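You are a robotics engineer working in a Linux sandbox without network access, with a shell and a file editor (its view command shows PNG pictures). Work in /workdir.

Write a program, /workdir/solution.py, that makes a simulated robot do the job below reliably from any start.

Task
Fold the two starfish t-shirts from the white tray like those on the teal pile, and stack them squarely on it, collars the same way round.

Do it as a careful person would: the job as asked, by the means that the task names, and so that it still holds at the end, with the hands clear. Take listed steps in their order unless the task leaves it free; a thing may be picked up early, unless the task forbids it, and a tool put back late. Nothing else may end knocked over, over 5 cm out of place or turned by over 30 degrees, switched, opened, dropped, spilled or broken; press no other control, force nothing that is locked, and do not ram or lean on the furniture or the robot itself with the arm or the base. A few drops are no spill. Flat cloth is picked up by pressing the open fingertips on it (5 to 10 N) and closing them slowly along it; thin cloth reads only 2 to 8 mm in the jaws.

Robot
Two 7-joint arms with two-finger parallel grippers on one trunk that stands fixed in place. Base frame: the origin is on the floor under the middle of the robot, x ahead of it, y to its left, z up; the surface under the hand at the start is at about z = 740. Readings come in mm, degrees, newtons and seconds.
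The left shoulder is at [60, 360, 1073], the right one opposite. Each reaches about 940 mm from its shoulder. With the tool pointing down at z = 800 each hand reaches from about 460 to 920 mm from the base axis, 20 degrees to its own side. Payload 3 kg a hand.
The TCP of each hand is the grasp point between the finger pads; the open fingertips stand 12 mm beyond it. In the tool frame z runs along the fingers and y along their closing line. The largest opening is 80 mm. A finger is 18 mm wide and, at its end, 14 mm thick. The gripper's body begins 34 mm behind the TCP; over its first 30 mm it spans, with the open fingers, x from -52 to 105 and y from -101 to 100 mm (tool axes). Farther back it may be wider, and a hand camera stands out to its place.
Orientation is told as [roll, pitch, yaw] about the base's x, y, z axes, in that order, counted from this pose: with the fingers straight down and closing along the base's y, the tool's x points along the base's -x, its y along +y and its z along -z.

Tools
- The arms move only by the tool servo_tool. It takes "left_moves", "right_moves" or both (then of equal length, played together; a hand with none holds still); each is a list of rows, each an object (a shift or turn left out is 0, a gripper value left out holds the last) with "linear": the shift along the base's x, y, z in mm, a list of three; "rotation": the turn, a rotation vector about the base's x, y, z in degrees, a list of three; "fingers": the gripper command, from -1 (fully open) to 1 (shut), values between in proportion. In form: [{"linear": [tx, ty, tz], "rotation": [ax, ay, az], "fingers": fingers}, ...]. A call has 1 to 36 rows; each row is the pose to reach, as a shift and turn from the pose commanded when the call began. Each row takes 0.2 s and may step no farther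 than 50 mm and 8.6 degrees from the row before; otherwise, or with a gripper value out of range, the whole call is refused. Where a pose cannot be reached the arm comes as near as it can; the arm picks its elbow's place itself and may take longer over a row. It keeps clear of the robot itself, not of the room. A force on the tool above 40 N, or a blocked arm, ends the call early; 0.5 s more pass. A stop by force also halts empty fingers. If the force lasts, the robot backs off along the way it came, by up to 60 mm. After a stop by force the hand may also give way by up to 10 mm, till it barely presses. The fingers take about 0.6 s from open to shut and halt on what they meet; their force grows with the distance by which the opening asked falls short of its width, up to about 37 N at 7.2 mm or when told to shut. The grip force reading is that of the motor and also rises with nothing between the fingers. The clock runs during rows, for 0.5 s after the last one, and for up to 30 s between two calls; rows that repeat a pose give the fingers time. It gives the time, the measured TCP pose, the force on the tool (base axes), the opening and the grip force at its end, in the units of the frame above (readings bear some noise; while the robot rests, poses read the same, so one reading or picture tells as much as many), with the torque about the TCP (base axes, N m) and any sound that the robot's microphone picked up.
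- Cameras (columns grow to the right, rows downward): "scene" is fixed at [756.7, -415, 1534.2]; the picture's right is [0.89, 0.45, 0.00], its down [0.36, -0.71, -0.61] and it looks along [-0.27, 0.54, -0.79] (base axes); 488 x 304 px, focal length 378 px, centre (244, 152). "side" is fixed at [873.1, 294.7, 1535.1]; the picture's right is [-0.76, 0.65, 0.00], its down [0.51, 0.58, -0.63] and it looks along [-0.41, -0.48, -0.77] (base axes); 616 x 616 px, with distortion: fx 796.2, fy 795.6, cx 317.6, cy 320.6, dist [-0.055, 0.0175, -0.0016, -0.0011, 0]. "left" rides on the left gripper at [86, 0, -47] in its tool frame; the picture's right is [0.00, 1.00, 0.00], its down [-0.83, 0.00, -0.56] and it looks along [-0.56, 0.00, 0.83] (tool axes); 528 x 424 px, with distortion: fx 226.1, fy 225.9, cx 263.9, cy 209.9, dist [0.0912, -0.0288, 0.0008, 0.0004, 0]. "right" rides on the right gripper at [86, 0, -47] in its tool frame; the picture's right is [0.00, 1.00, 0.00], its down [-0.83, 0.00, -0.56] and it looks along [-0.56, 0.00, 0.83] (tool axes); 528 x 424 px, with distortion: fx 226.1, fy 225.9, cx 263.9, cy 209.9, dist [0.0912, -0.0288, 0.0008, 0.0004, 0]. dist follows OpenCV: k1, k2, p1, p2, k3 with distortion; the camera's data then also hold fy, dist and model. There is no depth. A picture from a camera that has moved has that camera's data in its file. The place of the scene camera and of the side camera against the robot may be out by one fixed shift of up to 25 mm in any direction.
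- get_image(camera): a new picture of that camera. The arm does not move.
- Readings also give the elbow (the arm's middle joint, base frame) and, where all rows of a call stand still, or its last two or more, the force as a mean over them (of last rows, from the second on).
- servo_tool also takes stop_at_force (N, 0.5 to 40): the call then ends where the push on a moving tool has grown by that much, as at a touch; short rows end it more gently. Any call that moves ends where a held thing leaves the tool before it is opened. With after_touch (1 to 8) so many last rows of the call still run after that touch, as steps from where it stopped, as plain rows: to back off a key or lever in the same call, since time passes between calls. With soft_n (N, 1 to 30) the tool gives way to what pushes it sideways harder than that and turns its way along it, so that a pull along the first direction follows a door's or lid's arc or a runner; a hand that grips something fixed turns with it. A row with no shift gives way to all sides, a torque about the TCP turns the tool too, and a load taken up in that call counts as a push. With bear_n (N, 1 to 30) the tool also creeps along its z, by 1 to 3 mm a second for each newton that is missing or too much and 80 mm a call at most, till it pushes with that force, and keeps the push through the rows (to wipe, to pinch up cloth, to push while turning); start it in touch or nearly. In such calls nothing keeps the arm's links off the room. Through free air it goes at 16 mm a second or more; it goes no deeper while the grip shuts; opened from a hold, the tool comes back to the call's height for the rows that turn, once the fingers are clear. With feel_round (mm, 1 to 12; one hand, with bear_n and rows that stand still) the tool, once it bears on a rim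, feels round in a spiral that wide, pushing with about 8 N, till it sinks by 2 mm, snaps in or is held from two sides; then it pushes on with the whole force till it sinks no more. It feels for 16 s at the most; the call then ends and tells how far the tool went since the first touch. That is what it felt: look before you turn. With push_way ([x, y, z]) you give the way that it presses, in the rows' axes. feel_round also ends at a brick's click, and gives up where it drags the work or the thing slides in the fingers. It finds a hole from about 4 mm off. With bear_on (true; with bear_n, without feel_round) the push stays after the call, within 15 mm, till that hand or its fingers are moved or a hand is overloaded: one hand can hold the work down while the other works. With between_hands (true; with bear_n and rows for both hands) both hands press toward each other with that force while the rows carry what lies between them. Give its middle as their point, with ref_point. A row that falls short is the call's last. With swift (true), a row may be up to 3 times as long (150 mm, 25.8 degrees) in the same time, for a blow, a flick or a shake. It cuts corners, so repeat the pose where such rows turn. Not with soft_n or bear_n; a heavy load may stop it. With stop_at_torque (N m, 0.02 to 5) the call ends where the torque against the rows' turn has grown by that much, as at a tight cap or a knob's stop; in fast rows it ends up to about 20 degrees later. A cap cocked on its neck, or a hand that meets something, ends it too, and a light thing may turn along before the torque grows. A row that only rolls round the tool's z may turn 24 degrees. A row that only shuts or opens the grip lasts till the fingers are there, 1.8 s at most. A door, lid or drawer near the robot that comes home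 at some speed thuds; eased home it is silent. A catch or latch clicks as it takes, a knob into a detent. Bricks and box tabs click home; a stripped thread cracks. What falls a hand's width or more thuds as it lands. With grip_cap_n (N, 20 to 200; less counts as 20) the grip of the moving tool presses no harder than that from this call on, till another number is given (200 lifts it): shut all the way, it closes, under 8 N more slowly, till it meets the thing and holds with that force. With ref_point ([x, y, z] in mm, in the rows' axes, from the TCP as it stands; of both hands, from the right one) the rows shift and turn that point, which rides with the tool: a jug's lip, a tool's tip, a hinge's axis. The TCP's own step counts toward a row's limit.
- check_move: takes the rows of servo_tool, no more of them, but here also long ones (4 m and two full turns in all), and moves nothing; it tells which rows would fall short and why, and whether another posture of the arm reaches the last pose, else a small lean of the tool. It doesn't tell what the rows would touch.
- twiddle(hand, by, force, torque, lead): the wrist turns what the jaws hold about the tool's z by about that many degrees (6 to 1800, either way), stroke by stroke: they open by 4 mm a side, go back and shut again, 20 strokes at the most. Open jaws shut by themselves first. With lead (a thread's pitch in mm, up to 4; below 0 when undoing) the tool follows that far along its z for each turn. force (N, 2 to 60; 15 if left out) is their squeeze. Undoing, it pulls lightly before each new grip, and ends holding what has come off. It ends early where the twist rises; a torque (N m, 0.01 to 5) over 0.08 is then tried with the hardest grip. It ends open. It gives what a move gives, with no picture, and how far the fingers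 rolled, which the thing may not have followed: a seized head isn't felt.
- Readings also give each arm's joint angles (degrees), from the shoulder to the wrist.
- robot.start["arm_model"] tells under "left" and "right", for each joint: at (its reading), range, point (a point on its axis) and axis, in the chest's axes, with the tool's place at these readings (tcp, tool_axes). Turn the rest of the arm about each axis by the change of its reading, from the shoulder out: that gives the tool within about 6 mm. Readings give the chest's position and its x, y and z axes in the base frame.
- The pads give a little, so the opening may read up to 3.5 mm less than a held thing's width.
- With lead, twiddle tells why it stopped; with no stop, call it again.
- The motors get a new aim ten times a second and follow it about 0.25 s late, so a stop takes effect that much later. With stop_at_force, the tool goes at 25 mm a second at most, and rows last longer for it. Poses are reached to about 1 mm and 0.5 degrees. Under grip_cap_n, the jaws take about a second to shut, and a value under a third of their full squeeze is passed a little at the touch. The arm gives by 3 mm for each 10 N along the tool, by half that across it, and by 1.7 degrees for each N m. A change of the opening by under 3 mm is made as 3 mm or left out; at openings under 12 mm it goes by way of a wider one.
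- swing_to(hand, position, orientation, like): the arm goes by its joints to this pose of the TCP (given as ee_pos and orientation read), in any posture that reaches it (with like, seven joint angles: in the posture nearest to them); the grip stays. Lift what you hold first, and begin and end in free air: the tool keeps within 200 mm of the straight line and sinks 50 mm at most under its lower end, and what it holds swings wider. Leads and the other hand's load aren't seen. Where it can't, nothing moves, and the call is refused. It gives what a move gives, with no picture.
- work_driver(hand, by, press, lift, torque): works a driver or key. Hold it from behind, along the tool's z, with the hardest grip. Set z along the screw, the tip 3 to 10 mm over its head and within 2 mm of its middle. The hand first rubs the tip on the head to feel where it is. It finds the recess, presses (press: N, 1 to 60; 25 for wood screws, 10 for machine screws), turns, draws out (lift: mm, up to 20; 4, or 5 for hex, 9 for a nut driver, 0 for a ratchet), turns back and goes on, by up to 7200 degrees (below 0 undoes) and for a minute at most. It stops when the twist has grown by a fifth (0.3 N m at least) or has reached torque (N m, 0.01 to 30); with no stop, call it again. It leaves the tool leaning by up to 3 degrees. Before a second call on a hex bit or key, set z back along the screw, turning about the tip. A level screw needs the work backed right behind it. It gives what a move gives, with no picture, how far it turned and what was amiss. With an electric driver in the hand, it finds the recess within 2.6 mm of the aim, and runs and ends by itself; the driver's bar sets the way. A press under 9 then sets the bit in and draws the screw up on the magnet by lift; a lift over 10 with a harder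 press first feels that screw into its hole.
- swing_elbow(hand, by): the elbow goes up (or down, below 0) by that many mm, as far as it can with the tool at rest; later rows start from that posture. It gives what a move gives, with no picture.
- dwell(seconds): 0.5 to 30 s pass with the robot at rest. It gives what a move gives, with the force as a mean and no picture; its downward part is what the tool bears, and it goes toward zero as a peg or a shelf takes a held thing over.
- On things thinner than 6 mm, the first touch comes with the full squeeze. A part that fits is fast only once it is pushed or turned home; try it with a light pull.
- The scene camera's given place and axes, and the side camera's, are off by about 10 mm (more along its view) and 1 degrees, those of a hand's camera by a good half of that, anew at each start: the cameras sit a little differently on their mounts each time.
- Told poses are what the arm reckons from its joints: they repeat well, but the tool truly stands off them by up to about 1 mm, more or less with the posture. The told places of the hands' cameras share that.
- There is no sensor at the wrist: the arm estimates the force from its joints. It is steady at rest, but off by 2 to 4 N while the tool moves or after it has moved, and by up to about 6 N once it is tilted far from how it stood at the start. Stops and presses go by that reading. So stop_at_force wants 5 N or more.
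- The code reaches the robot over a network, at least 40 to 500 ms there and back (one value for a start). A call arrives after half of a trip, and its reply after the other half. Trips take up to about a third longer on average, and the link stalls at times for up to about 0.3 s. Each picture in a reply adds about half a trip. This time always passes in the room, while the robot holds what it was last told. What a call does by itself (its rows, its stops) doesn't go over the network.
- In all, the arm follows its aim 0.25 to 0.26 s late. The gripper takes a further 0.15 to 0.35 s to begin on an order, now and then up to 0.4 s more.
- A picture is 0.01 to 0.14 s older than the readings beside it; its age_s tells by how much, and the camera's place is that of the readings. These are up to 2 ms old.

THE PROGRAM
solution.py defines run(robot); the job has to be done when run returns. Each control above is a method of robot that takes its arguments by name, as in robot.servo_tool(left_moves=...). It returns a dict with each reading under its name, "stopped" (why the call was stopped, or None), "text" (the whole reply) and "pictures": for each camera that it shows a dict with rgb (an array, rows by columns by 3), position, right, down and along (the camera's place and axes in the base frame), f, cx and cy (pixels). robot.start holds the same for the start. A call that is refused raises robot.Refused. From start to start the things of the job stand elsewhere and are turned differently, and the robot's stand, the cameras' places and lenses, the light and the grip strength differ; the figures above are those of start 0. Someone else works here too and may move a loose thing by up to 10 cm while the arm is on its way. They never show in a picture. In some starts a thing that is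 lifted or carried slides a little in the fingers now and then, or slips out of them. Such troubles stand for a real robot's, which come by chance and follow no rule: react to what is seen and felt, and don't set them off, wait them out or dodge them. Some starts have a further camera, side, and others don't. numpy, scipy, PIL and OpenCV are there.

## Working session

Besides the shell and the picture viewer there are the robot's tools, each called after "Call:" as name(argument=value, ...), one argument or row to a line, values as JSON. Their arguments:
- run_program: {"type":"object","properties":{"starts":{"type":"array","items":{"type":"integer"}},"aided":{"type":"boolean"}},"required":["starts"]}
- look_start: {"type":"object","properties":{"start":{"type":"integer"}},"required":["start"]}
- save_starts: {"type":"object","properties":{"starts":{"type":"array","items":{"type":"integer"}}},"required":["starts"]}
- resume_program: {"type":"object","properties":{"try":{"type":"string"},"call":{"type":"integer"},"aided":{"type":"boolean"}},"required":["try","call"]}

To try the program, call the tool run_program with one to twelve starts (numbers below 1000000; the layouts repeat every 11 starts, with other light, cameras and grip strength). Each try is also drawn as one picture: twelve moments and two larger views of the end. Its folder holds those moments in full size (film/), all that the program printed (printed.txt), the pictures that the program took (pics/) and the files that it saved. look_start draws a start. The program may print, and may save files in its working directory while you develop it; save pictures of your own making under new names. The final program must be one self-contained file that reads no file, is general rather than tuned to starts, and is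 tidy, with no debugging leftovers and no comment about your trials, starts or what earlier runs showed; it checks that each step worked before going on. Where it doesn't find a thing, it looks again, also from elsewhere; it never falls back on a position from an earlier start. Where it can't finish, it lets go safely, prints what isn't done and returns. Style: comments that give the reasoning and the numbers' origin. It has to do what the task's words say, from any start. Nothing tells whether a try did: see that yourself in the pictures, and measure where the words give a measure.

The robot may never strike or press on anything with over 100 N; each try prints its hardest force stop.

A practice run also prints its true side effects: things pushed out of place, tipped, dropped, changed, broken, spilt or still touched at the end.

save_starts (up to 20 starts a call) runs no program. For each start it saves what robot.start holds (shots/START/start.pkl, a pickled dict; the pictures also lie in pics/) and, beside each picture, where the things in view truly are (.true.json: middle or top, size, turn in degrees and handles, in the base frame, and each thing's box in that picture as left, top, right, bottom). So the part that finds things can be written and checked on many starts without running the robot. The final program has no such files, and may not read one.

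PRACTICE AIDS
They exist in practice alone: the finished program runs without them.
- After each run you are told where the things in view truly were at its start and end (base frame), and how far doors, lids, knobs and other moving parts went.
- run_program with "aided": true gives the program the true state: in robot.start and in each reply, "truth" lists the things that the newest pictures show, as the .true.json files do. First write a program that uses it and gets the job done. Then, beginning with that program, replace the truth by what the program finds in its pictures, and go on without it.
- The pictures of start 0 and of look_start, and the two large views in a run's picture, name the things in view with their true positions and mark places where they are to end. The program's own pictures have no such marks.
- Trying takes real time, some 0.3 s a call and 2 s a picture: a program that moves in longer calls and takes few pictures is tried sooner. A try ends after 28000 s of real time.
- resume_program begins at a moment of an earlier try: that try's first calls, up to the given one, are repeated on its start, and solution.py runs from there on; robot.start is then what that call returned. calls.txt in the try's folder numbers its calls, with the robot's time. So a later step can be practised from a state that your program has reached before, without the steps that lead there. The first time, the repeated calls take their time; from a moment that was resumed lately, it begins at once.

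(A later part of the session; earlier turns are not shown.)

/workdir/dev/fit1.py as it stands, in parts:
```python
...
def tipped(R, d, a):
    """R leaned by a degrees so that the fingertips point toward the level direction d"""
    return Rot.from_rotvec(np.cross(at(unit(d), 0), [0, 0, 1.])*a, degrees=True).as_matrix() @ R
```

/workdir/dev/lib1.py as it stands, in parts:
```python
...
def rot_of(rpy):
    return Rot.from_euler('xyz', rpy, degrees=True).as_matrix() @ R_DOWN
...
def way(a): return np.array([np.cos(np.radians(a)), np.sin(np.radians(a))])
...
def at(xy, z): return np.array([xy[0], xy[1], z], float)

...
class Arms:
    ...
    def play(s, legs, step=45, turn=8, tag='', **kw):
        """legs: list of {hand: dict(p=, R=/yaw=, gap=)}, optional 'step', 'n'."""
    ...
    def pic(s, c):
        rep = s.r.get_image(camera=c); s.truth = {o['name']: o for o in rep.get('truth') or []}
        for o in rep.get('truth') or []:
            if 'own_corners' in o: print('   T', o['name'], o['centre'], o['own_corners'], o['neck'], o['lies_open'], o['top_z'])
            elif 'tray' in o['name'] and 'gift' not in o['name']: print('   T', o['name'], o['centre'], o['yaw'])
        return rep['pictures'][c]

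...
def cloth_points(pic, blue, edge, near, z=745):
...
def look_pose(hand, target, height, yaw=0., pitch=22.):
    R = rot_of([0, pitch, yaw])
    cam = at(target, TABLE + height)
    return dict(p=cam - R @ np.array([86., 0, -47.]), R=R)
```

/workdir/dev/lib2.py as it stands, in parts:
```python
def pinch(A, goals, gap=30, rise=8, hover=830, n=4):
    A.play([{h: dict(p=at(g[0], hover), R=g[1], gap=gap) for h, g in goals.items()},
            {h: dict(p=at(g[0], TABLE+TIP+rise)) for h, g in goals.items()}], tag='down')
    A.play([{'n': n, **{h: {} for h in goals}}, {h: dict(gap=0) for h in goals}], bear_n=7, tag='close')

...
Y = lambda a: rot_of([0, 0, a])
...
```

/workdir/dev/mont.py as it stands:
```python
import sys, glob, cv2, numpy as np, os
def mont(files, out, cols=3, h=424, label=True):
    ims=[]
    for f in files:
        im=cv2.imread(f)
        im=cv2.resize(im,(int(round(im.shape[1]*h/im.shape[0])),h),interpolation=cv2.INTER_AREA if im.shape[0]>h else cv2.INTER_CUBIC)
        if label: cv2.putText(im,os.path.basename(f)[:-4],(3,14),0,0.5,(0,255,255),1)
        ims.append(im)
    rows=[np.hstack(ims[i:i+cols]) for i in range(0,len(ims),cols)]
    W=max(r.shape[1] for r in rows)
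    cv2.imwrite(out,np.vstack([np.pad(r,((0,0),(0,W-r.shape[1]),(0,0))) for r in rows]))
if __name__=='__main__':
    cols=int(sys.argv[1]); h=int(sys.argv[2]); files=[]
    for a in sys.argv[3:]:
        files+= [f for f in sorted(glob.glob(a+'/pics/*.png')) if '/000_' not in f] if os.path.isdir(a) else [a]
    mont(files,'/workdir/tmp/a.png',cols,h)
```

```bash
cd /workdir; grep -v -e 'T orange' -e 'T t-shirt' runs/010_start5/printed.txt | cut -c1-230 | head -80; python3 dev/mont.py 3 424 runs/010_start5; tail -12 runs/010_start5/calls.txt
```

```text
check: left hand would fall short: row 3 (row 3: the arm would meet the other arm; short by 26.0 mm and 0.0 degrees; another posture of the arm reaches the last pose)
check: left hand would fall short: row 3 (row 3: the arm would meet the other arm; short by 14.0 mm and 0.0 degrees; another posture of the arm reaches the last pose)
check: every row is in reach
tilt 16
pre        n=12 t=218.9 dt=4.8 real=7 | l [359.0, -104.0, 849.4] err=1 F=[-0.8, -0.9, -1.3] gap=33.6 | r [352.5, -279.7, 850.4] err=1 F=[-0.2, 1.2, -1.3] gap=33.8 
down       n=3 t=220.2 dt=1.3 real=6 | l [333.0, -129.0, 764.6] err=1 F=[-1.5, -0.1, 0.9] gap=33.6 | r [328.8, -253.7, 764.3] err=0 F=[-0.7, 1.0, -1.3] gap=33.8 
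close      n=6 t=223.2 dt=3.0 real=35 | l [334.0, -131.3, 758.1] err=7 F=[-0.9, 0.3, 7.5] gap=2.9 | r [328.4, -252.0, 759.0] err=6 F=[-0.7, -0.4, 5.7] gap=2.3 
   T blue t-shirt [506.0, -200.0, 748.0] [[312.0, -225.0, 754.0], [319.0, -156.0, 759.0], [592.0, -241.0, 758.0], [600.0, -172.0, 762.0]] [686.0, -205.0, 742.0] 0.49 776.0
   T blue t-shirt [506.0, -200.0, 748.0] [[312.0, -225.0, 754.0], [319.0, -156.0, 759.0], [592.0, -241.0, 758.0], [600.0, -172.0, 762.0]] [686.0, -205.0, 742.0] 0.49 776.0
arc        n=12 t=227.1 dt=3.9 real=37 | l [669.8, -145.0, 774.8] err=3 F=[0.1, -0.2, -0.1] gap=2.9 | r [666.1, -271.8, 775.9] err=2 F=[-1.1, 1.6, 1.2] gap=2.3 
   T blue t-shirt [590.0, -204.0, 754.0] [[667.0, -242.0, 772.0], [683.0, -173.0, 774.0], [595.0, -243.0, 754.0], [610.0, -178.0, 755.0]] [685.0, -206.0, 742.0] 0.23 781.0
let go     n=3 t=229.2 dt=2.1 real=18 | l [669.3, -145.2, 854.5] err=1 F=[1.5, 0.7, -0.1] gap=29.9 | r [665.5, -271.4, 856.5] err=1 F=[-2.7, 0.2, 0.9] gap=30.4 
off        n=5 t=230.9 dt=1.7 real=3 | l [560.6, 20.1, 900.4] err=1 F=[-0.7, -1.4, -0.4] gap=29.9 
look       n=11 t=234.6 dt=3.7 real=6 | l [420.0, 130.3, 949.4] err=1 F=[-1.1, 0.1, -0.9] gap=29.9 | r [662.3, -201.1, 1014.5] err=1 F=[-1.5, 0.7, 1.7] gap=79.8 
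   T blue t-shirt [590.0, -204.0, 753.0] [[692.0, -241.0, 744.0], [698.0, -176.0, 746.0], [595.0, -243.0, 754.0], [608.0, -178.0, 756.0]] [685.0, -205.0, 742.0] 0.25 778.0
look       n=15 t=238.6 dt=4.0 real=6 | r [487.5, -468.3, 838.3] err=1 F=[-1.2, 1.9, 1.3] gap=79.8 
   T blue t-shirt [590.0, -204.0, 753.0] [[692.0, -241.0, 744.0], [698.0, -176.0, 746.0], [595.0, -243.0, 754.0], [608.0, -178.0, 756.0]] [685.0, -205.0, 742.0] 0.25 778.0
85 220.2 s servo_tool
86 223.2 s servo_tool
87 223.4 s get_image
88 223.7 s get_image
89 227.1 s servo_tool
90 227.3 s get_image
91 229.2 s servo_tool
92 230.9 s servo_tool
93 234.6 s servo_tool
94 234.8 s get_image
95 238.6 s servo_tool
96 238.8 s get_image
```

View /workdir/tmp/a.png

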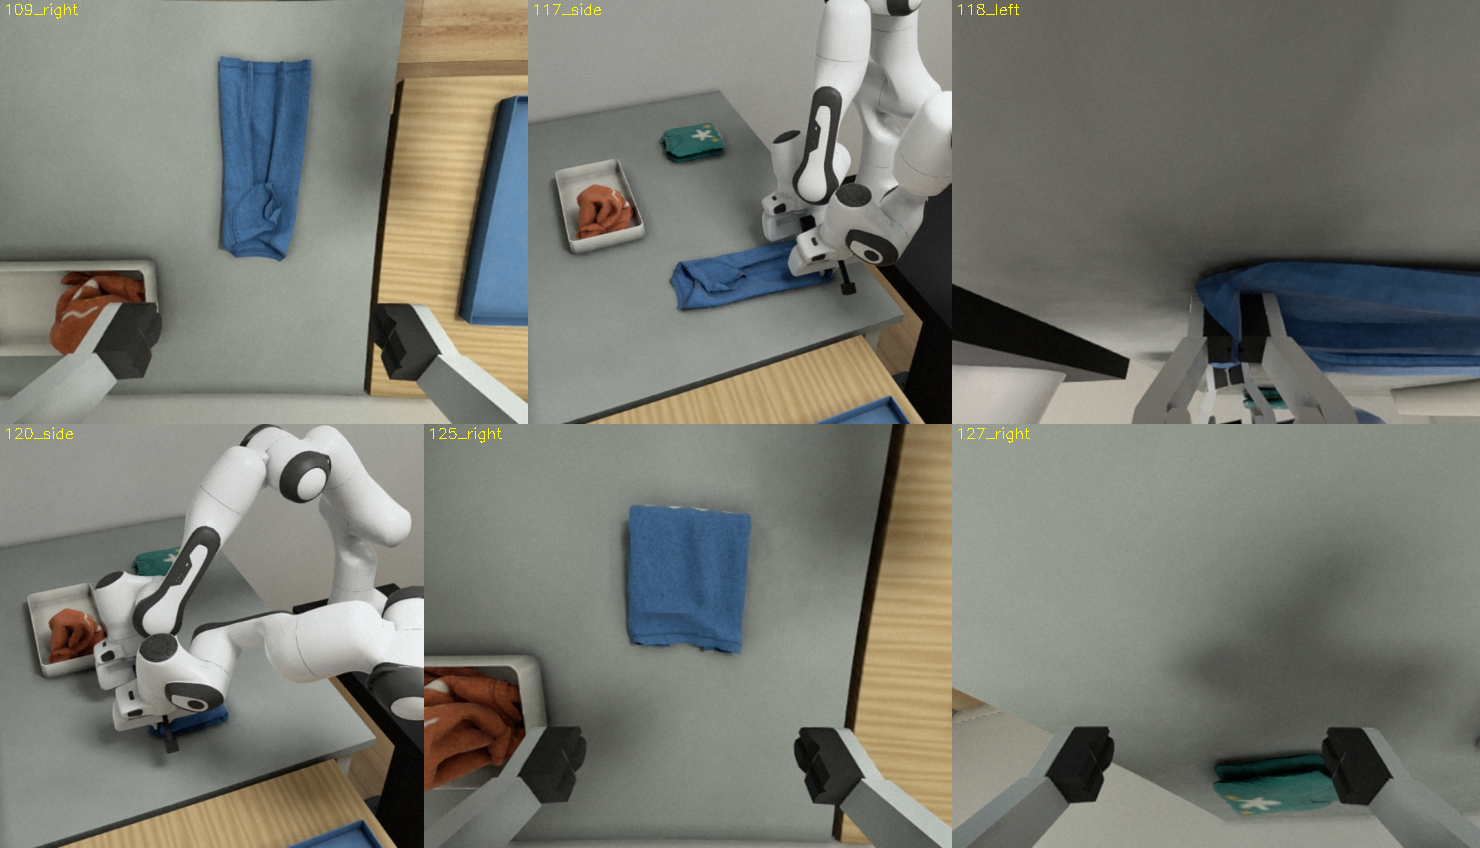

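```bash
cd /workdir; cat > dev/exp6.py <<'E'
GAP, INSIDE, TILT = 46, 36, 12
def run(robot):
    A = Arms(robot); edge = 50; th = -3.; u = way(th); v = way(th+90); c = np.array([600., -200.])
    P = cloth_points(robot.start['pictures']['right'], True, edge, c, 752)
    S, T = (P - c) @ u, (P - c) @ v
    mid = (np.percentile(T, 1) + np.percentile(T, 99))/2; m = np.abs(T - mid) < 20
    fold, top = S[m].min(), S.max(); print('packet', np.percentile(T, [0, 1, 99, 100]), fold, top)
    yaw = th + 90; R = tipped(Y(yaw), u, TILT)
    g = c + mid*v + (fold + INSIDE - GAP/2 - 12*np.sin(np.radians(TILT)))*u
    A.play([{'left': dict(p=[600, 100, 900], R=rot_of([0, -20, 70]), gap=80), 'right': dict(p=at(g, 850), R=R, gap=GAP)}], tag='pre')
    pinch(A, {'right': (g, R)}, gap=GAP, rise=16, hover=850, n=7)
    A.pic('right'); A.pic('side')
    A.play([{'right': dict(p=at(g + 20*u, 830))}, {'right': dict(p=at(g + 80*u, 930), R=Y(yaw))}, {'right': dict(p=at(g + 130*u, 1010))}], tag='lift')
    A.pic('side'); A.pic('right'); A.pic('left')
    pc, ph = np.array([457., -842.]), -4.; d = way(ph); R0 = rot_of([0, 0, ph - 90])
    A.play([{'right': dict(p=[540, -550, 1020], yaw=(yaw + ph - 90)/2)}, {'right': dict(p=at(pc + 100*d, 1010), R=R0)}], tag='carry')
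    A.pic('right')
    A.play([{'right': dict(p=at(pc + 95*d, 965), R=R0)}, {'right': dict(p=at(pc + 20*d, 915), R=tipped(R0, d, 12))},
            {'right': dict(p=at(pc - 45*d, 850), R=tipped(R0, d, 25))}, {'right': dict(p=at(pc - 80*d, 806), R=tipped(R0, d, 35))}], tag='place', step=30)
    A.pic('right')
    A.play([{'right': dict(gap=45)}, {'right': dict(p=A.p['right'] + at(-50*d, 60))}], tag='let go')
    A.play([{'right': dict(**look_pose('right', pc, 330), gap=80)}], tag='look')
    A.pic('right')
    A.play([{'right': look_pose('right', pc + [-60, 220], 150, -75, 0)}], tag='look')
    A.pic('right')
E
cat dev/lib1.py dev/fit1.py dev/lib2.py dev/exp6.py > solution.py
cat > dev/show.sh <<'E'
#!/bin/bash
cd /workdir; d=$(ls -d runs/* | sort | tail -1); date; echo $d
grep -v -e 'T orange' -e 'T t-shirt' $d/printed.txt | cut -c1-200 | head -${3:-80}; python3 dev/mont.py ${1:-4} ${2:-380} $d
E
chmod +x dev/show.sh
```

```text
(no output)
```

Call:
resume_program(
  try="010_start5",
  call=94,
  aided=true,
)

```text
start 5: the program ran to its end; ended at 266 s after 18 calls; force stops 0; side effects: none; picture: runs/011_start5/film.png
truly, at the start (base frame, mm): orange t-shirt middle [391.0, -185.0, 780.0], its own corners (two of the hem, then the upper outer ends) [[460.0, -137.0, 751.0], [380.0, -153.0, 746.0], [299.0, -148.0, 746.0], [449.0, -246.0, 751.0]], the middle of its top edge [329.0, -248.0, 755.0], 19% lying open; blue t-shirt middle [780.0, -72.0, 770.0], its own corners (two of the hem, then the upper outer ends) [[827.0, -49.0, 742.0], [815.0, -109.0, 741.0], [794.0, -151.0, 741.0], [749.0, -42.0, 741.0]], the middle of its top edge [794.0, -129.0, 768.0], 20% lying open; blue gift tray middle [608.0, 340.0, 755.0], turned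 -90.0 degrees; t-shirt tray middle [469.0, -148.0, 762.0], turned -69.0 degrees
truly, at the end (base frame, mm): orange t-shirt middle [793.0, -523.0, 780.0], its own corners (two of the hem, then the upper outer ends) [[814.0, -605.0, 751.0], [827.0, -524.0, 746.0], [860.0, -449.0, 747.0], [714.0, -557.0, 751.0]], the middle of its top edge [755.0, -443.0, 755.0], 19% lying open; blue t-shirt middle [462.0, -843.0, 802.0], its own corners (two of the hem, then the upper outer ends) [[525.0, -775.0, 782.0], [509.0, -911.0, 789.0], [511.0, -797.0, 810.0], [487.0, -882.0, 800.0]], the middle of its top edge [546.0, -870.0, 784.0], 24% lying open; folded teal t-shirt middle [456.0, -842.0, 770.0], turned -94.0 degrees; folded teal t-shirt middle [458.0, -840.0, 750.0], turned -95.0 degrees; blue gift tray middle [608.0, 340.0, 755.0], turned -90.0 degrees; t-shirt tray middle [800.0, -609.0, 762.0], turned -180.0 degrees
 -243.0, 814.0], [671.0, -172.0, 824.0], [629.0, -243.0, 896.0], [664.0, -176.0, 903.0]] [643.0, -195.0, 815.0] 0.1 1014.0
   T orange t-shirt [793.0, -523.0, 780.0] [[814.0, -605.0, 751.0], [827.0, -524.0, 746.0], [860.0, -449.0, 747.0], [714.0, -557.0, 751.0]] [755.0, -443.0, 755.0] 0.19 860.0
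   T blue t-shirt [643.0, -204.0, 919.0] [[653.0, -246.0, 814.0], [665.0, -172.0, 824.0], [627.0, -243.0, 896.0], [662.0, -176.0, 902.0]] [642.0, -197.0, 815.0] 0.1 1014.0
carry      n=24 t=253.8 dt=6.6 real=50 | r [557.2, -848.1, 1009.7] err=1 F=[-0.1, 2.9, -1.9] gap=3.8 
   T orange t-shirt [793.0, -523.0, 780.0] [[814.0, -605.0, 751.0], [827.0, -524.0, 746.0], [860.0, -449.0, 747.0], [714.0, -557.0, 751.0]] [755.0, -443.0, 755.0] 0.19 860.0
   T blue t-shirt [557.0, -847.0, 909.0] [[529.0, -783.0, 809.0], [523.0, -899.0, 808.0], [582.0, -808.0, 872.0], [537.0, -879.0, 874.0]] [557.0, -856.0, 816.0] 0.12 1015.0
   T t-shirt tray [800.0, -609.0, 762.0] -180.0
place      n=12 t=257.2 dt=3.4 real=49 | r [376.4, -837.3, 806.4] err=1 F=[-1.9, 2.8, 1.8] gap=3.8 
   T orange t-shirt [793.0, -523.0, 780.0] [[814.0, -605.0, 751.0], [827.0, -524.0, 746.0], [860.0, -449.0, 747.0], [714.0, -557.0, 751.0]] [755.0, -443.0, 755.0] 0.19 860.0
   T blue t-shirt [459.0, -843.0, 803.0] [[525.0, -774.0, 782.0], [510.0, -907.0, 788.0], [506.0, -797.0, 817.0], [484.0, -882.0, 802.0]] [543.0, -868.0, 784.0] 0.23 832.0
let go     n=3 t=259.4 dt=2.2 real=18 | r [326.9, -832.8, 865.8] err=1 F=[-2.0, 2.3, 0.0] gap=44.8 
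look       n=14 t=263.0 dt=3.6 real=5 | r [518.2, -842.6, 994.7] err=1 F=[-1.0, 0.5, 0.2] gap=79.7 
   T orange t-shirt [793.0, -523.0, 780.0] [[814.0, -605.0, 751.0], [827.0, -524.0, 746.0], [860.0, -449.0, 747.0], [714.0, -557.0, 751.0]] [755.0, -443.0, 755.0] 0.19 860.0
   T blue t-shirt [462.0, -843.0, 802.0] [[525.0, -775.0, 782.0], [509.0, -911.0, 789.0], [511.0, -797.0, 810.0], [487.0, -882.0, 800.0]] [546.0, -870.0, 784.0] 0.24 829.0
   T t-shirt tray [800.0, -609.0, 762.0] -180.0
look       n=10 t=266.0 dt=3.0 real=4 | r [419.3, -705.2, 842.4] err=1 F=[-1.5, 0.0, 1.5] gap=79.7 
   T orange t-shirt [793.0, -523.0, 780.0] [[814.0, -605.0, 751.0], [827.0, -524.0, 746.0], [860.0, -449.0, 747.0], [714.0, -557.0, 751.0]] [755.0, -443.0, 755.0] 0.19 860.0
   T blue t-shirt [462.0, -843.0, 802.0] [[525.0, -775.0, 782.0], [509.0, -911.0, 789.0], [511.0, -797.0, 810.0], [487.0, -882.0, 800.0]] [546.0, -870.0, 784.0] 0.24 829.0
   T t-shirt tray [800.0, -609.0, 762.0] -180.0
```

```bash
/workdir/dev/show.sh
```

```text
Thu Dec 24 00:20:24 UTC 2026
runs/011_start5
packet [-89.46646321 -86.20108151  78.40440359  82.49866786] -99.6536096504856 97.24615566331019
pre        n=15 t=239.5 dt=4.7 real=8 | l [599.7, 100.2, 900.3] err=0 F=[-1.8, -0.9, 0.2] gap=80.0 | r [510.5, -198.8, 849.2] err=1 F=[-1.3, 3.0, -1.4] gap=45.8 
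down       n=3 t=240.8 dt=1.3 real=7 | r [510.1, -198.5, 768.9] err=1 F=[-1.5, 2.3, 0.4] gap=45.8 
close      n=8 t=244.3 dt=3.5 real=59 | r [513.2, -199.6, 758.0] err=11 F=[-4.6, 2.7, 4.8] gap=3.8 
   T blue t-shirt [585.0, -204.0, 752.0] [[682.0, -243.0, 745.0], [687.0, -177.0, 747.0], [592.0, -242.0, 754.0], [600.0, -177.0, 758.0]] [683.0, -206.0, 742.0] 0.24 780.0
   T blue t-shirt [585.0, -204.0, 752.0] [[682.0, -243.0, 745.0], [687.0, -177.0, 747.0], [592.0, -242.0, 754.0], [600.0, -177.0, 758.0]] [683.0, -206.0, 742.0] 0.24 780.0
lift       n=8 t=247.2 dt=2.9 real=37 | r [640.7, -206.0, 1007.9] err=2 F=[-1.6, 1.6, -0.6] gap=3.8 
   T blue t-shirt [643.0, -205.0, 919.0] [[649.0, -247.0, 815.0], [666.0, -171.0, 824.0], [628.0, -244.0, 897.0], [662.0, -176.0, 903.0]] [640.0, -197.0, 815.0] 0.1 1014.0
   T blue t-shirt [645.0, -204.0, 919.0] [[661.0, -243.0, 814.0], [671.0, -172.0, 824.0], [629.0, -243.0, 896.0], [664.0, -176.0, 903.0]] [643.0, -195.0, 815.0] 0.1 1014.0
   T blue t-shirt [643.0, -204.0, 919.0] [[653.0, -246.0, 814.0], [665.0, -172.0, 824.0], [627.0, -243.0, 896.0], [662.0, -176.0, 902.0]] [642.0, -197.0, 815.0] 0.1 1014.0
carry      n=24 t=253.8 dt=6.6 real=50 | r [557.2, -848.1, 1009.7] err=1 F=[-0.1, 2.9, -1.9] gap=3.8 
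   T blue t-shirt [557.0, -847.0, 909.0] [[529.0, -783.0, 809.0], [523.0, -899.0, 808.0], [582.0, -808.0, 872.0], [537.0, -879.0, 874.0]] [557.0, -856.0, 816.0] 0.12 1015.0
place      n=12 t=257.2 dt=3.4 real=49 | r [376.4, -837.3, 806.4] err=1 F=[-1.9, 2.8, 1.8] gap=3.8 
   T blue t-shirt [459.0, -843.0, 803.0] [[525.0, -774.0, 782.0], [510.0, -907.0, 788.0], [506.0, -797.0, 817.0], [484.0, -882.0, 802.0]] [543.0, -868.0, 784.0] 0.23 832.0
let go     n=3 t=259.4 dt=2.2 real=18 | r [326.9, -832.8, 865.8] err=1 F=[-2.0, 2.3, 0.0] gap=44.8 
look       n=14 t=263.0 dt=3.6 real=5 | r [518.2, -842.6, 994.7] err=1 F=[-1.0, 0.5, 0.2] gap=79.7 
   T blue t-shirt [462.0, -843.0, 802.0] [[525.0, -775.0, 782.0], [509.0, -911.0, 789.0], [511.0, -797.0, 810.0], [487.0, -882.0, 800.0]] [546.0, -870.0, 784.0] 0.24 829.0
look       n=10 t=266.0 dt=3.0 real=4 | r [419.3, -705.2, 842.4] err=1 F=[-1.5, 0.0, 1.5] gap=79.7 
   T blue t-shirt [462.0, -843.0, 802.0] [[525.0, -775.0, 782.0], [509.0, -911.0, 789.0], [511.0, -797.0, 810.0], [487.0, -882.0, 800.0]] [546.0, -870.0, 784.0] 0.24 829.0
```

View /workdir/tmp/a.png

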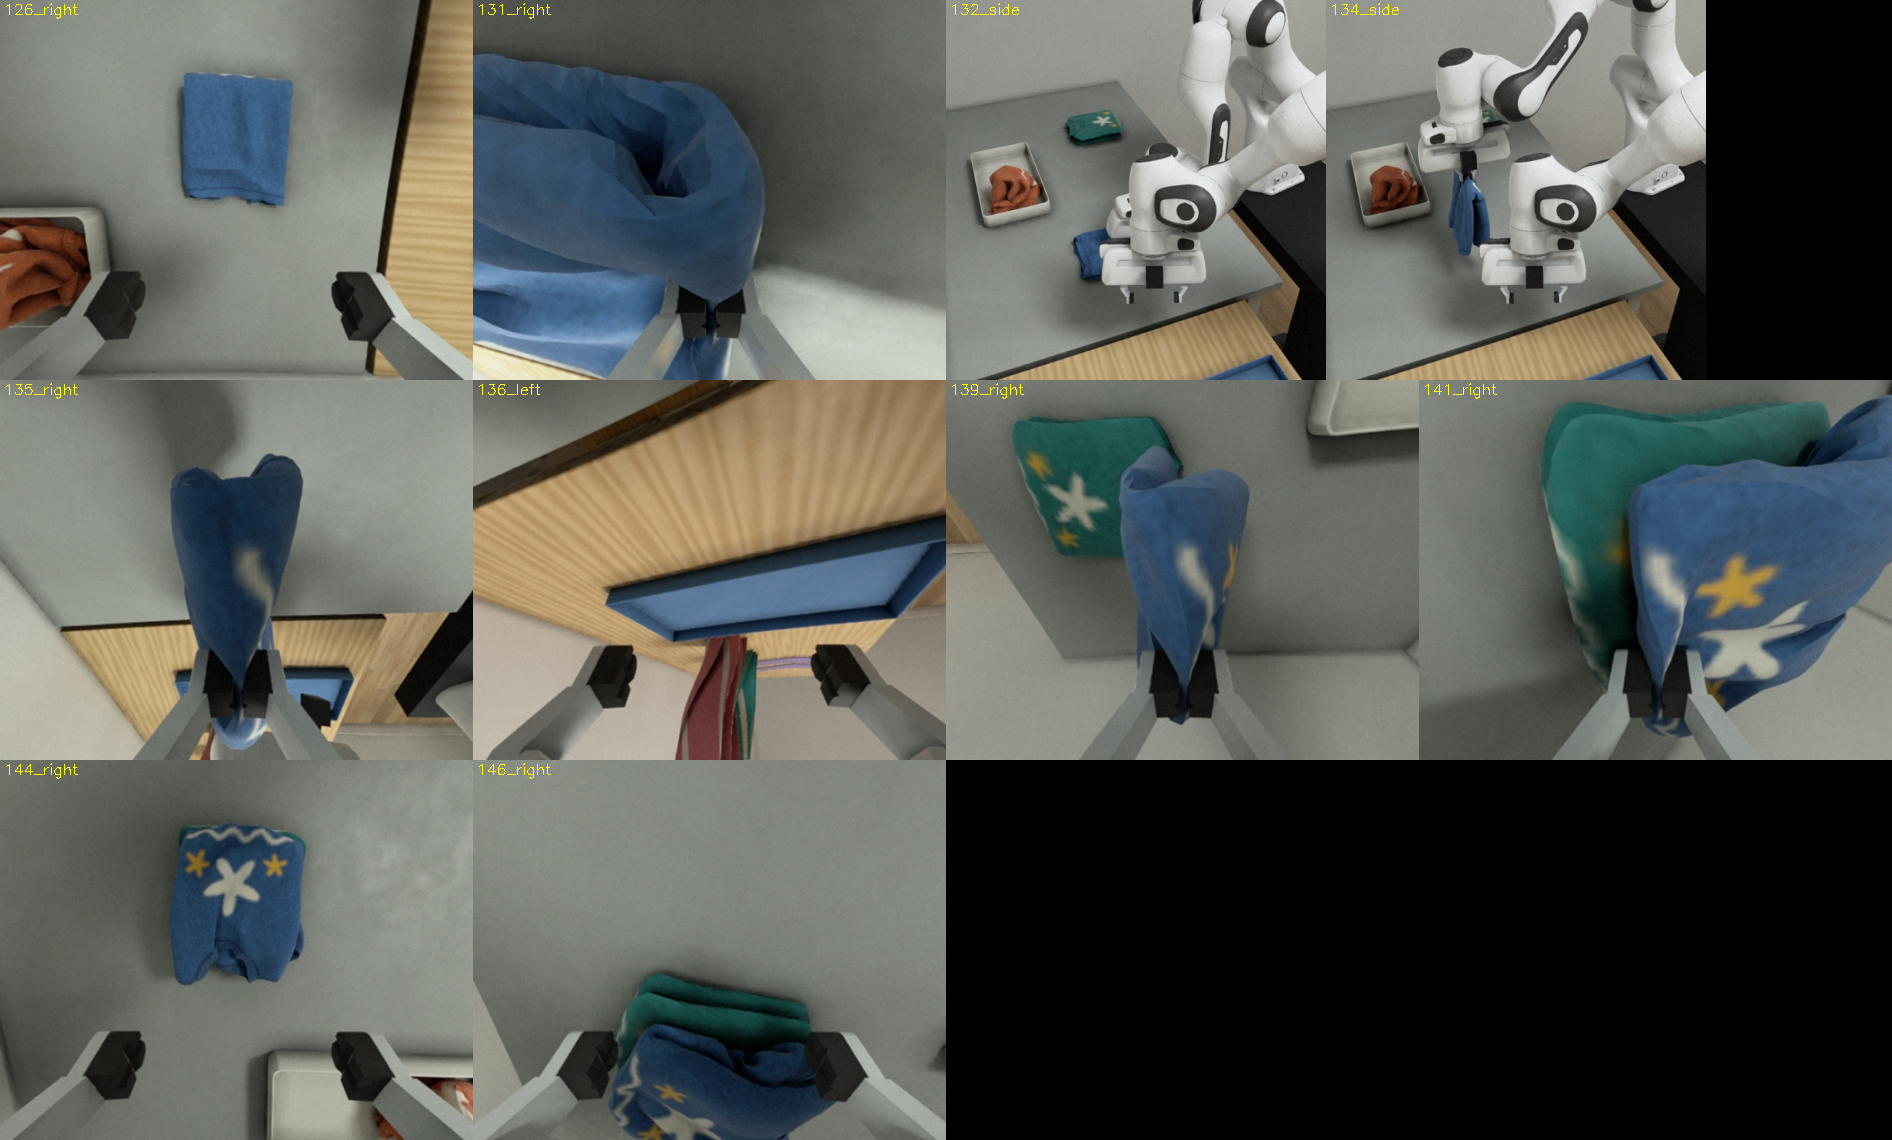

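```bash
cd /workdir; cat > dev/exp7.py <<'E'
GAP, INSIDE, TILT = 56, 48, 8
def run(robot):
    A = Arms(robot); edge = 50; th = -3.; u = way(th); v = way(th+90); c = np.array([600., -200.])
    P = cloth_points(robot.start['pictures']['right'], True, edge, c, 748)
    S, T = (P - c) @ u, (P - c) @ v
    mid = (np.percentile(T, 1) + np.percentile(T, 99))/2; m = np.abs(T - mid) < 12
    top = np.percentile(S[m], 99.5); print('packet', top)
    yaw = th + 90; R = tipped(Y(yaw), -u, TILT)
    g = c + mid*v + (top - INSIDE + GAP/2 + 12*np.sin(np.radians(TILT)))*u
    A.play([{'left': dict(p=[560, 120, 900], R=rot_of([0, -30, 80]) if 0 else rot_of([0, -25, 75]), gap=80), 'right': dict(p=at(g, 850), R=R, gap=GAP)}], tag='pre')
    pinch(A, {'right': (g, R)}, gap=GAP, rise=14, hover=850, n=7)
    A.pic('right')
    A.play([{'right': dict(p=at(g - 20*u, 830))}, {'right': dict(p=at(g - 80*u, 930), R=Y(yaw))}, {'right': dict(p=at(g - 140*u, 1010))}], tag='lift')
    A.pic('side'); A.pic('right')
    pc, ph = np.array([457., -842.]), -4.; d = way(ph); R0 = rot_of([0, 0, ph - 90])
    A.play([{'right': dict(p=[480, -550, 1020], yaw=(yaw + ph - 90)/2)}, {'right': dict(p=at(pc - 95*d, 1010), R=R0)}], tag='carry')
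    A.pic('right')
    A.play([{'right': dict(p=at(pc - 88*d, 965), R=R0)}, {'right': dict(p=at(pc - 20*d, 915), R=tipped(R0, -d, 12))},
            {'right': dict(p=at(pc + 45*d, 850), R=tipped(R0, -d, 25))}, {'right': dict(p=at(pc + 80*d, 803), R=tipped(R0, -d, 35))}], tag='place', step=30)
    A.pic('right')
    A.play([{'right': dict(gap=45)}, {'right': dict(p=A.p['right'] + at(50*d, 60))}], tag='let go')
    A.play([{'right': dict(**look_pose('right', pc, 330), gap=80)}], tag='look')
    A.pic('right')
    A.play([{'right': look_pose('right', pc + [0, 200], 130, -90, -5)}], tag='look')
    A.pic('right')
E
cat dev/lib1.py dev/fit1.py dev/lib2.py dev/exp7.py > solution.py
```

```text
(no output)
```

Call:
resume_program(
  try="010_start5",
  call=94,
  aided=true,
)

```text
start 5: the program ran to its end; ended at 268 s after 16 calls; force stops 0; side effects: none; picture: runs/012_start5/film.png
truly, at the start (base frame, mm): orange t-shirt middle [391.0, -185.0, 780.0], its own corners (two of the hem, then the upper outer ends) [[460.0, -137.0, 751.0], [380.0, -153.0, 746.0], [299.0, -148.0, 746.0], [449.0, -246.0, 751.0]], the middle of its top edge [329.0, -248.0, 755.0], 19% lying open; blue t-shirt middle [780.0, -72.0, 770.0], its own corners (two of the hem, then the upper outer ends) [[827.0, -49.0, 742.0], [815.0, -109.0, 741.0], [794.0, -151.0, 741.0], [749.0, -42.0, 741.0]], the middle of its top edge [794.0, -129.0, 768.0], 20% lying open; blue gift tray middle [608.0, 340.0, 755.0], turned -90.0 degrees; t-shirt tray middle [469.0, -148.0, 762.0], turned -69.0 degrees
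truly, at the end (base frame, mm): orange t-shirt middle [793.0, -523.0, 780.0], its own corners (two of the hem, then the upper outer ends) [[814.0, -605.0, 751.0], [827.0, -524.0, 746.0], [860.0, -449.0, 747.0], [714.0, -557.0, 751.0]], the middle of its top edge [755.0, -443.0, 755.0], 19% lying open; blue t-shirt middle [471.0, -845.0, 800.0], its own corners (two of the hem, then the upper outer ends) [[567.0, -816.0, 792.0], [578.0, -888.0, 761.0], [459.0, -805.0, 813.0], [469.0, -876.0, 805.0]], the middle of its top edge [522.0, -848.0, 799.0], 23% lying open; folded teal t-shirt middle [458.0, -842.0, 770.0], turned -94.0 degrees; folded teal t-shirt middle [460.0, -841.0, 750.0], turned -95.0 degrees; blue gift tray middle [608.0, 340.0, 755.0], turned -90.0 degrees; t-shirt tray middle [800.0, -609.0, 762.0], turned -180.0 degrees
[793.0, -523.0, 780.0] [[814.0, -605.0, 751.0], [827.0, -524.0, 746.0], [860.0, -449.0, 747.0], [714.0, -557.0, 751.0]] [755.0, -443.0, 755.0] 0.19 860.0
   T blue t-shirt [520.0, -197.0, 922.0] [[565.0, -199.0, 959.0], [560.0, -196.0, 1001.0], [522.0, -235.0, 920.0], [513.0, -169.0, 940.0]] [529.0, -195.0, 986.0] 0.13 1025.0
carry      n=24 t=253.7 dt=6.1 real=85 | r [362.4, -835.7, 1010.2] err=0 F=[0.3, 0.3, -2.7] gap=4.4 
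   T orange t-shirt [793.0, -523.0, 780.0] [[814.0, -605.0, 751.0], [827.0, -524.0, 746.0], [860.0, -449.0, 747.0], [714.0, -557.0, 751.0]] [755.0, -443.0, 755.0] 0.19 860.0
   T blue t-shirt [365.0, -841.0, 922.0] [[328.0, -844.0, 959.0], [333.0, -831.0, 998.0], [361.0, -804.0, 920.0], [374.0, -869.0, 940.0]] [359.0, -843.0, 989.0] 0.12 1024.0
place      n=11 t=257.7 dt=4.0 real=63 | r [536.6, -847.3, 802.6] err=1 F=[-0.2, 1.4, 1.7] gap=4.3 
   T orange t-shirt [793.0, -523.0, 780.0] [[814.0, -605.0, 751.0], [827.0, -524.0, 746.0], [860.0, -449.0, 747.0], [714.0, -557.0, 751.0]] [755.0, -443.0, 755.0] 0.19 860.0
   T blue t-shirt [468.0, -845.0, 806.0] [[492.0, -857.0, 817.0], [518.0, -843.0, 815.0], [460.0, -805.0, 811.0], [470.0, -873.0, 804.0]] [520.0, -854.0, 789.0] 0.17 853.0
   T t-shirt tray [800.0, -609.0, 762.0] -180.0
let go     n=3 t=260.1 dt=2.4 real=37 | r [563.3, -849.1, 835.8] err=35 F=[0.3, 0.3, 1.3] gap=44.3 
     >> ['right hand out of reach, approached as far as the arm can: row 3 (row 3: the arm is stretched; short by 36.0 mm and 0.0 degrees)']
look       n=12 t=263.4 dt=3.3 real=12 | r [519.1, -841.3, 994.0] err=1 F=[-0.4, 0.7, -0.7] gap=80.0 
   T orange t-shirt [793.0, -523.0, 780.0] [[814.0, -605.0, 751.0], [827.0, -524.0, 746.0], [860.0, -449.0, 747.0], [714.0, -557.0, 751.0]] [755.0, -443.0, 755.0] 0.19 860.0
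   T blue t-shirt [471.0, -845.0, 800.0] [[567.0, -816.0, 792.0], [578.0, -888.0, 761.0], [459.0, -805.0, 813.0], [469.0, -876.0, 805.0]] [522.0, -848.0, 799.0] 0.23 850.0
   T t-shirt tray [800.0, -609.0, 762.0] -180.0
look       n=12 t=267.5 dt=4.1 real=5 | r [456.8, -732.6, 830.6] err=1 F=[0.0, 1.2, 1.7] gap=80.0 
   T orange t-shirt [793.0, -523.0, 780.0] [[814.0, -605.0, 751.0], [827.0, -524.0, 746.0], [860.0, -449.0, 747.0], [714.0, -557.0, 751.0]] [755.0, -443.0, 755.0] 0.19 860.0
   T blue t-shirt [471.0, -845.0, 800.0] [[567.0, -816.0, 792.0], [578.0, -888.0, 761.0], [459.0, -805.0, 813.0], [469.0, -876.0, 805.0]] [522.0, -848.0, 799.0] 0.23 850.0
   T t-shirt tray [800.0, -609.0, 762.0] -180.0
```

```bash
/workdir/dev/show.sh
```

```text
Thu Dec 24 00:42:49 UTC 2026
runs/012_start5
packet 85.28263527759127
pre        n=16 t=240.0 dt=5.2 real=5 | l [559.7, 121.2, 900.6] err=1 F=[-1.1, -0.5, -1.1] gap=80.0 | r [666.0, -207.1, 849.7] err=1 F=[-0.3, 2.2, 0.6] gap=55.8 
down       n=3 t=241.3 dt=1.3 real=7 | r [666.6, -207.8, 767.0] err=1 F=[-0.7, 1.2, 0.9] gap=55.8 
close      n=8 t=244.8 dt=3.5 real=55 | r [665.3, -206.9, 756.6] err=11 F=[-2.9, 2.6, 7.2] gap=5.0 
   T blue t-shirt [605.0, -204.0, 753.0] [[700.0, -232.0, 742.0], [707.0, -183.0, 743.0], [608.0, -242.0, 753.0], [624.0, -175.0, 754.0]] [667.0, -202.0, 741.0] 0.24 787.0
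lift       n=8 t=247.6 dt=2.8 real=52 | r [526.1, -200.7, 1006.8] err=3 F=[0.6, 0.8, -0.9] gap=4.8 
   T blue t-shirt [532.0, -196.0, 922.0] [[570.0, -198.0, 966.0], [560.0, -197.0, 1004.0], [534.0, -235.0, 920.0], [522.0, -168.0, 939.0]] [529.0, -195.0, 986.0] 0.11 1030.0
   T blue t-shirt [520.0, -197.0, 922.0] [[565.0, -199.0, 959.0], [560.0, -196.0, 1001.0], [522.0, -235.0, 920.0], [513.0, -169.0, 940.0]] [529.0, -195.0, 986.0] 0.13 1025.0
carry      n=24 t=253.7 dt=6.1 real=85 | r [362.4, -835.7, 1010.2] err=0 F=[0.3, 0.3, -2.7] gap=4.4 
   T blue t-shirt [365.0, -841.0, 922.0] [[328.0, -844.0, 959.0], [333.0, -831.0, 998.0], [361.0, -804.0, 920.0], [374.0, -869.0, 940.0]] [359.0, -843.0, 989.0] 0.12 1024.0
place      n=11 t=257.7 dt=4.0 real=63 | r [536.6, -847.3, 802.6] err=1 F=[-0.2, 1.4, 1.7] gap=4.3 
   T blue t-shirt [468.0, -845.0, 806.0] [[492.0, -857.0, 817.0], [518.0, -843.0, 815.0], [460.0, -805.0, 811.0], [470.0, -873.0, 804.0]] [520.0, -854.0, 789.0] 0.17 853.0
let go     n=3 t=260.1 dt=2.4 real=37 | r [563.3, -849.1, 835.8] err=35 F=[0.3, 0.3, 1.3] gap=44.3 
     >> ['right hand out of reach, approached as far as the arm can: row 3 (row 3: the arm is stretched; short by 36.0 mm and 0.0 degrees)']
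look       n=12 t=263.4 dt=3.3 real=12 | r [519.1, -841.3, 994.0] err=1 F=[-0.4, 0.7, -0.7] gap=80.0 
   T blue t-shirt [471.0, -845.0, 800.0] [[567.0, -816.0, 792.0], [578.0, -888.0, 761.0], [459.0, -805.0, 813.0], [469.0, -876.0, 805.0]] [522.0, -848.0, 799.0] 0.23 850.0
look       n=12 t=267.5 dt=4.1 real=5 | r [456.8, -732.6, 830.6] err=1 F=[0.0, 1.2, 1.7] gap=80.0 
   T blue t-shirt [471.0, -845.0, 800.0] [[567.0, -816.0, 792.0], [578.0, -888.0, 761.0], [459.0, -805.0, 813.0], [469.0, -876.0, 805.0]] [522.0, -848.0, 799.0] 0.23 850.0
```

View /workdir/tmp/a.png

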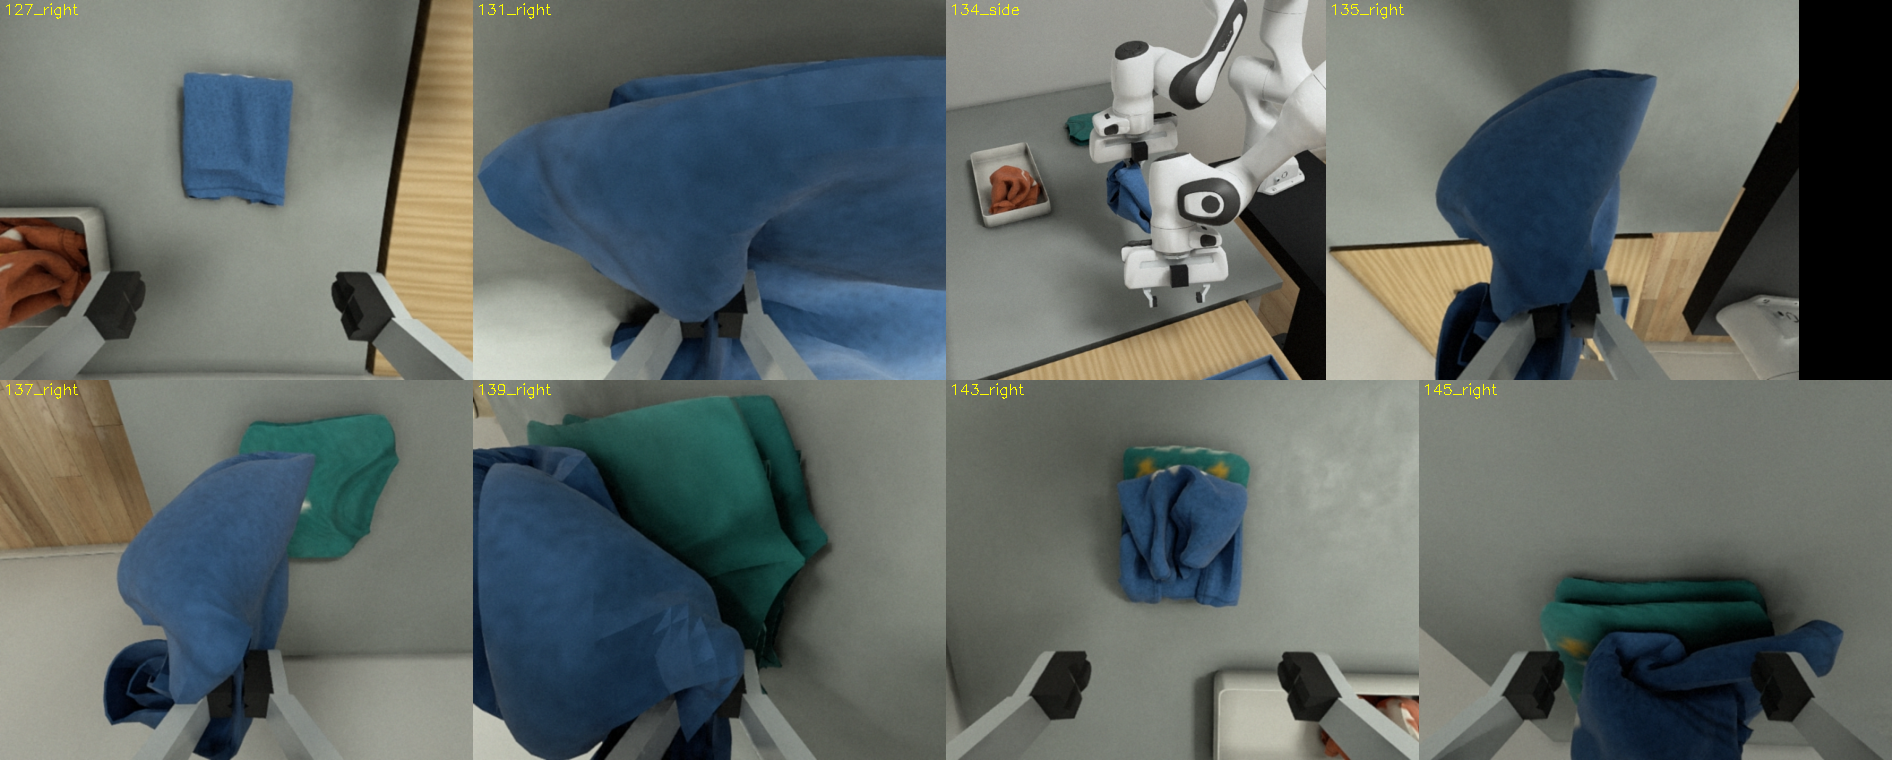

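```bash
cd /workdir; cat >> dev/lib2.py <<'E'
from scipy.interpolate import PchipInterpolator
def glide(A, h, keys, tag='glide'):
    """keys: (time, position, yaw, tilt toward heading yaw+off)"""
    T = [k[0] for k in keys]; f = PchipInterpolator(T, np.array([[*k[1], k[2], k[3]] for k in keys]))
    legs = []
    for t in np.arange(0.2, T[-1] + .01, .2):
        x = f(t); legs.append({h: dict(p=x[:3], R=tipped(Y(x[3]), way(x[3] - 90), x[4]))})
    return A.play(legs, step=149, turn=25, swift=True, tag=tag)
E
cat > dev/exp8.py <<'E'
GAP, INSIDE, TILT = 46, 36, 12
def run(robot):
    A = Arms(robot); edge = 50; th = -3.; u = way(th); v = way(th+90); c = np.array([600., -200.])
    P = cloth_points(robot.start['pictures']['right'], True, edge, c, 752)
    S, T = (P - c) @ u, (P - c) @ v
    mid = (np.percentile(T, 1) + np.percentile(T, 99))/2; m = np.abs(T - mid) < 20
    fold, top = S[m].min(), S.max()
    yaw = th + 90; R = tipped(Y(yaw), u, TILT)
    g = c + mid*v + (fold + INSIDE - GAP/2 - 12*np.sin(np.radians(TILT)))*u
    A.play([{'right': dict(p=at(g, 850), R=R, gap=GAP)}], tag='pre')
    pinch(A, {'right': (g, R)}, gap=GAP, rise=16, hover=850, n=7)
    pc, ph = np.array([457., -842.]), -4.; d = way(ph); y1 = ph + 90
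    e = g + 150*u; f = pc + 100*d
    glide(A, 'right', [(0, A.p['right'], yaw, TILT), (.4, at(g + 15*u, 810), yaw, 20), (.8, at(g + 70*u, 895), yaw, 20), (1.2, at(g + 130*u, 950), yaw, 15),
        (1.6, at(e + .07*(f-e), 985), yaw, 15), (2.0, at(e + .3*(f-e), 995), yaw, 15), (2.6, at(e + .75*(f-e), 995), y1, 15), (3.0, at(e + .95*(f-e), 992), y1, 15), (3.4, at(f, 975), y1, 15),
        (3.8, at(pc + 60*d, 935), y1, 20), (4.4, at(pc - 20*d, 870), y1, 30), (5.0, at(pc - 72*d, 820), y1, 38), (5.4, at(pc - 84*d, 806), y1, 40)])
    A.pic('right')
    A.play([{'right': dict(gap=45)}, {'right': dict(p=A.p['right'] + at(-50*d, 60))}], tag='let go')
    A.play([{'right': dict(**look_pose('right', pc, 330), gap=80)}], tag='look')
    A.pic('right')
    A.play([{'right': look_pose('right', pc + [0, 230], 140, -90, -15)}], tag='look')
    A.pic('right')
E
cat dev/lib1.py dev/fit1.py dev/lib2.py dev/exp8.py > solution.py
```

```text
(no output)
```

Call:
resume_program(
  try="010_start5",
  call=94,
  aided=true,
)

```text
start 5: the program ran to its end; ended at 260 s after 10 calls; force stops 0; side effects: none; picture: runs/013_start5/film.png
truly, at the start (base frame, mm): orange t-shirt middle [391.0, -185.0, 780.0], its own corners (two of the hem, then the upper outer ends) [[460.0, -137.0, 751.0], [380.0, -153.0, 746.0], [299.0, -148.0, 746.0], [449.0, -246.0, 751.0]], the middle of its top edge [329.0, -248.0, 755.0], 19% lying open; blue t-shirt middle [780.0, -72.0, 770.0], its own corners (two of the hem, then the upper outer ends) [[827.0, -49.0, 742.0], [815.0, -109.0, 741.0], [794.0, -151.0, 741.0], [749.0, -42.0, 741.0]], the middle of its top edge [794.0, -129.0, 768.0], 20% lying open; blue gift tray middle [608.0, 340.0, 755.0], turned -90.0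 degrees; t-shirt tray middle [469.0, -148.0, 762.0], turned -69.0 degrees
truly, at the end (base frame, mm): orange t-shirt middle [793.0, -523.0, 780.0], its own corners (two of the hem, then the upper outer ends) [[814.0, -605.0, 751.0], [827.0, -524.0, 746.0], [860.0, -449.0, 747.0], [714.0, -557.0, 751.0]], the middle of its top edge [755.0, -443.0, 755.0], 19% lying open; blue t-shirt middle [459.0, -847.0, 800.0], its own corners (two of the hem, then the upper outer ends) [[550.0, -916.0, 773.0], [557.0, -788.0, 780.0], [479.0, -897.0, 801.0], [491.0, -805.0, 811.0]], the middle of its top edge [549.0, -837.0, 798.0], 24% lying open; folded teal t-shirt middle [456.0, -842.0, 770.0], turned -94.0 degrees; folded teal t-shirt middle [458.0, -840.0, 750.0], turned -95.0 degrees; blue gift tray middle [608.0, 340.0, 755.0], turned -90.0 degrees; t-shirt tray middle [800.0, -609.0, 762.0], turned -180.0 degrees
pre        n=12 t=239.0 dt=4.2 real=5 | r [511.2, -199.0, 849.2] err=1 F=[-2.3, 0.8, -0.1] gap=45.8 
down       n=3 t=240.3 dt=1.3 real=7 | r [509.5, -199.6, 768.5] err=1 F=[-3.0, 3.2, -0.1] gap=45.8 
close      n=8 t=243.8 dt=3.5 real=65 | r [512.3, -199.5, 758.8] err=10 F=[-2.3, 1.2, 5.6] gap=3.8 
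glide      n=27 t=250.6 dt=6.8 real=112 | r [373.4, -836.5, 803.9] err=2 F=[-1.3, 2.8, 0.4] gap=3.8 
   T orange t-shirt [793.0, -523.0, 780.0] [[814.0, -605.0, 751.0], [827.0, -524.0, 746.0], [860.0, -449.0, 747.0], [714.0, -557.0, 751.0]] [755.0, -443.0, 755.0] 0.19 860.0
   T blue t-shirt [458.0, -846.0, 800.0] [[551.0, -916.0, 775.0], [557.0, -788.0, 780.0], [478.0, -896.0, 801.0], [487.0, -806.0, 814.0]] [547.0, -835.0, 806.0] 0.24 833.0
let go     n=3 t=252.8 dt=2.2 real=23 | r [322.8, -832.2, 863.7] err=1 F=[-2.1, 1.8, 0.2] gap=44.8 
look       n=13 t=256.3 dt=3.5 real=5 | r [519.8, -842.1, 994.0] err=1 F=[-0.6, 0.6, 0.9] gap=79.8 
   T orange t-shirt [793.0, -523.0, 780.0] [[814.0, -605.0, 751.0], [827.0, -524.0, 746.0], [860.0, -449.0, 747.0], [714.0, -557.0, 751.0]] [755.0, -443.0, 755.0] 0.19 860.0
   T blue t-shirt [459.0, -847.0, 800.0] [[550.0, -916.0, 773.0], [557.0, -788.0, 780.0], [479.0, -897.0, 801.0], [491.0, -805.0, 811.0]] [549.0, -837.0, 798.0] 0.24 829.0
   T t-shirt tray [800.0, -609.0, 762.0] -180.0
look       n=12 t=259.7 dt=3.4 real=4 | r [456.4, -708.0, 857.4] err=1 F=[1.3, 1.9, 1.9] gap=79.8 
   T orange t-shirt [793.0, -523.0, 780.0] [[814.0, -605.0, 751.0], [827.0, -524.0, 746.0], [860.0, -449.0, 747.0], [714.0, -557.0, 751.0]] [755.0, -443.0, 755.0] 0.19 860.0
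   T blue t-shirt [459.0, -847.0, 800.0] [[550.0, -916.0, 773.0], [557.0, -788.0, 780.0], [479.0, -897.0, 801.0], [491.0, -805.0, 811.0]] [549.0, -837.0, 798.0] 0.24 829.0
   T t-shirt tray [800.0, -609.0, 762.0] -180.0
```

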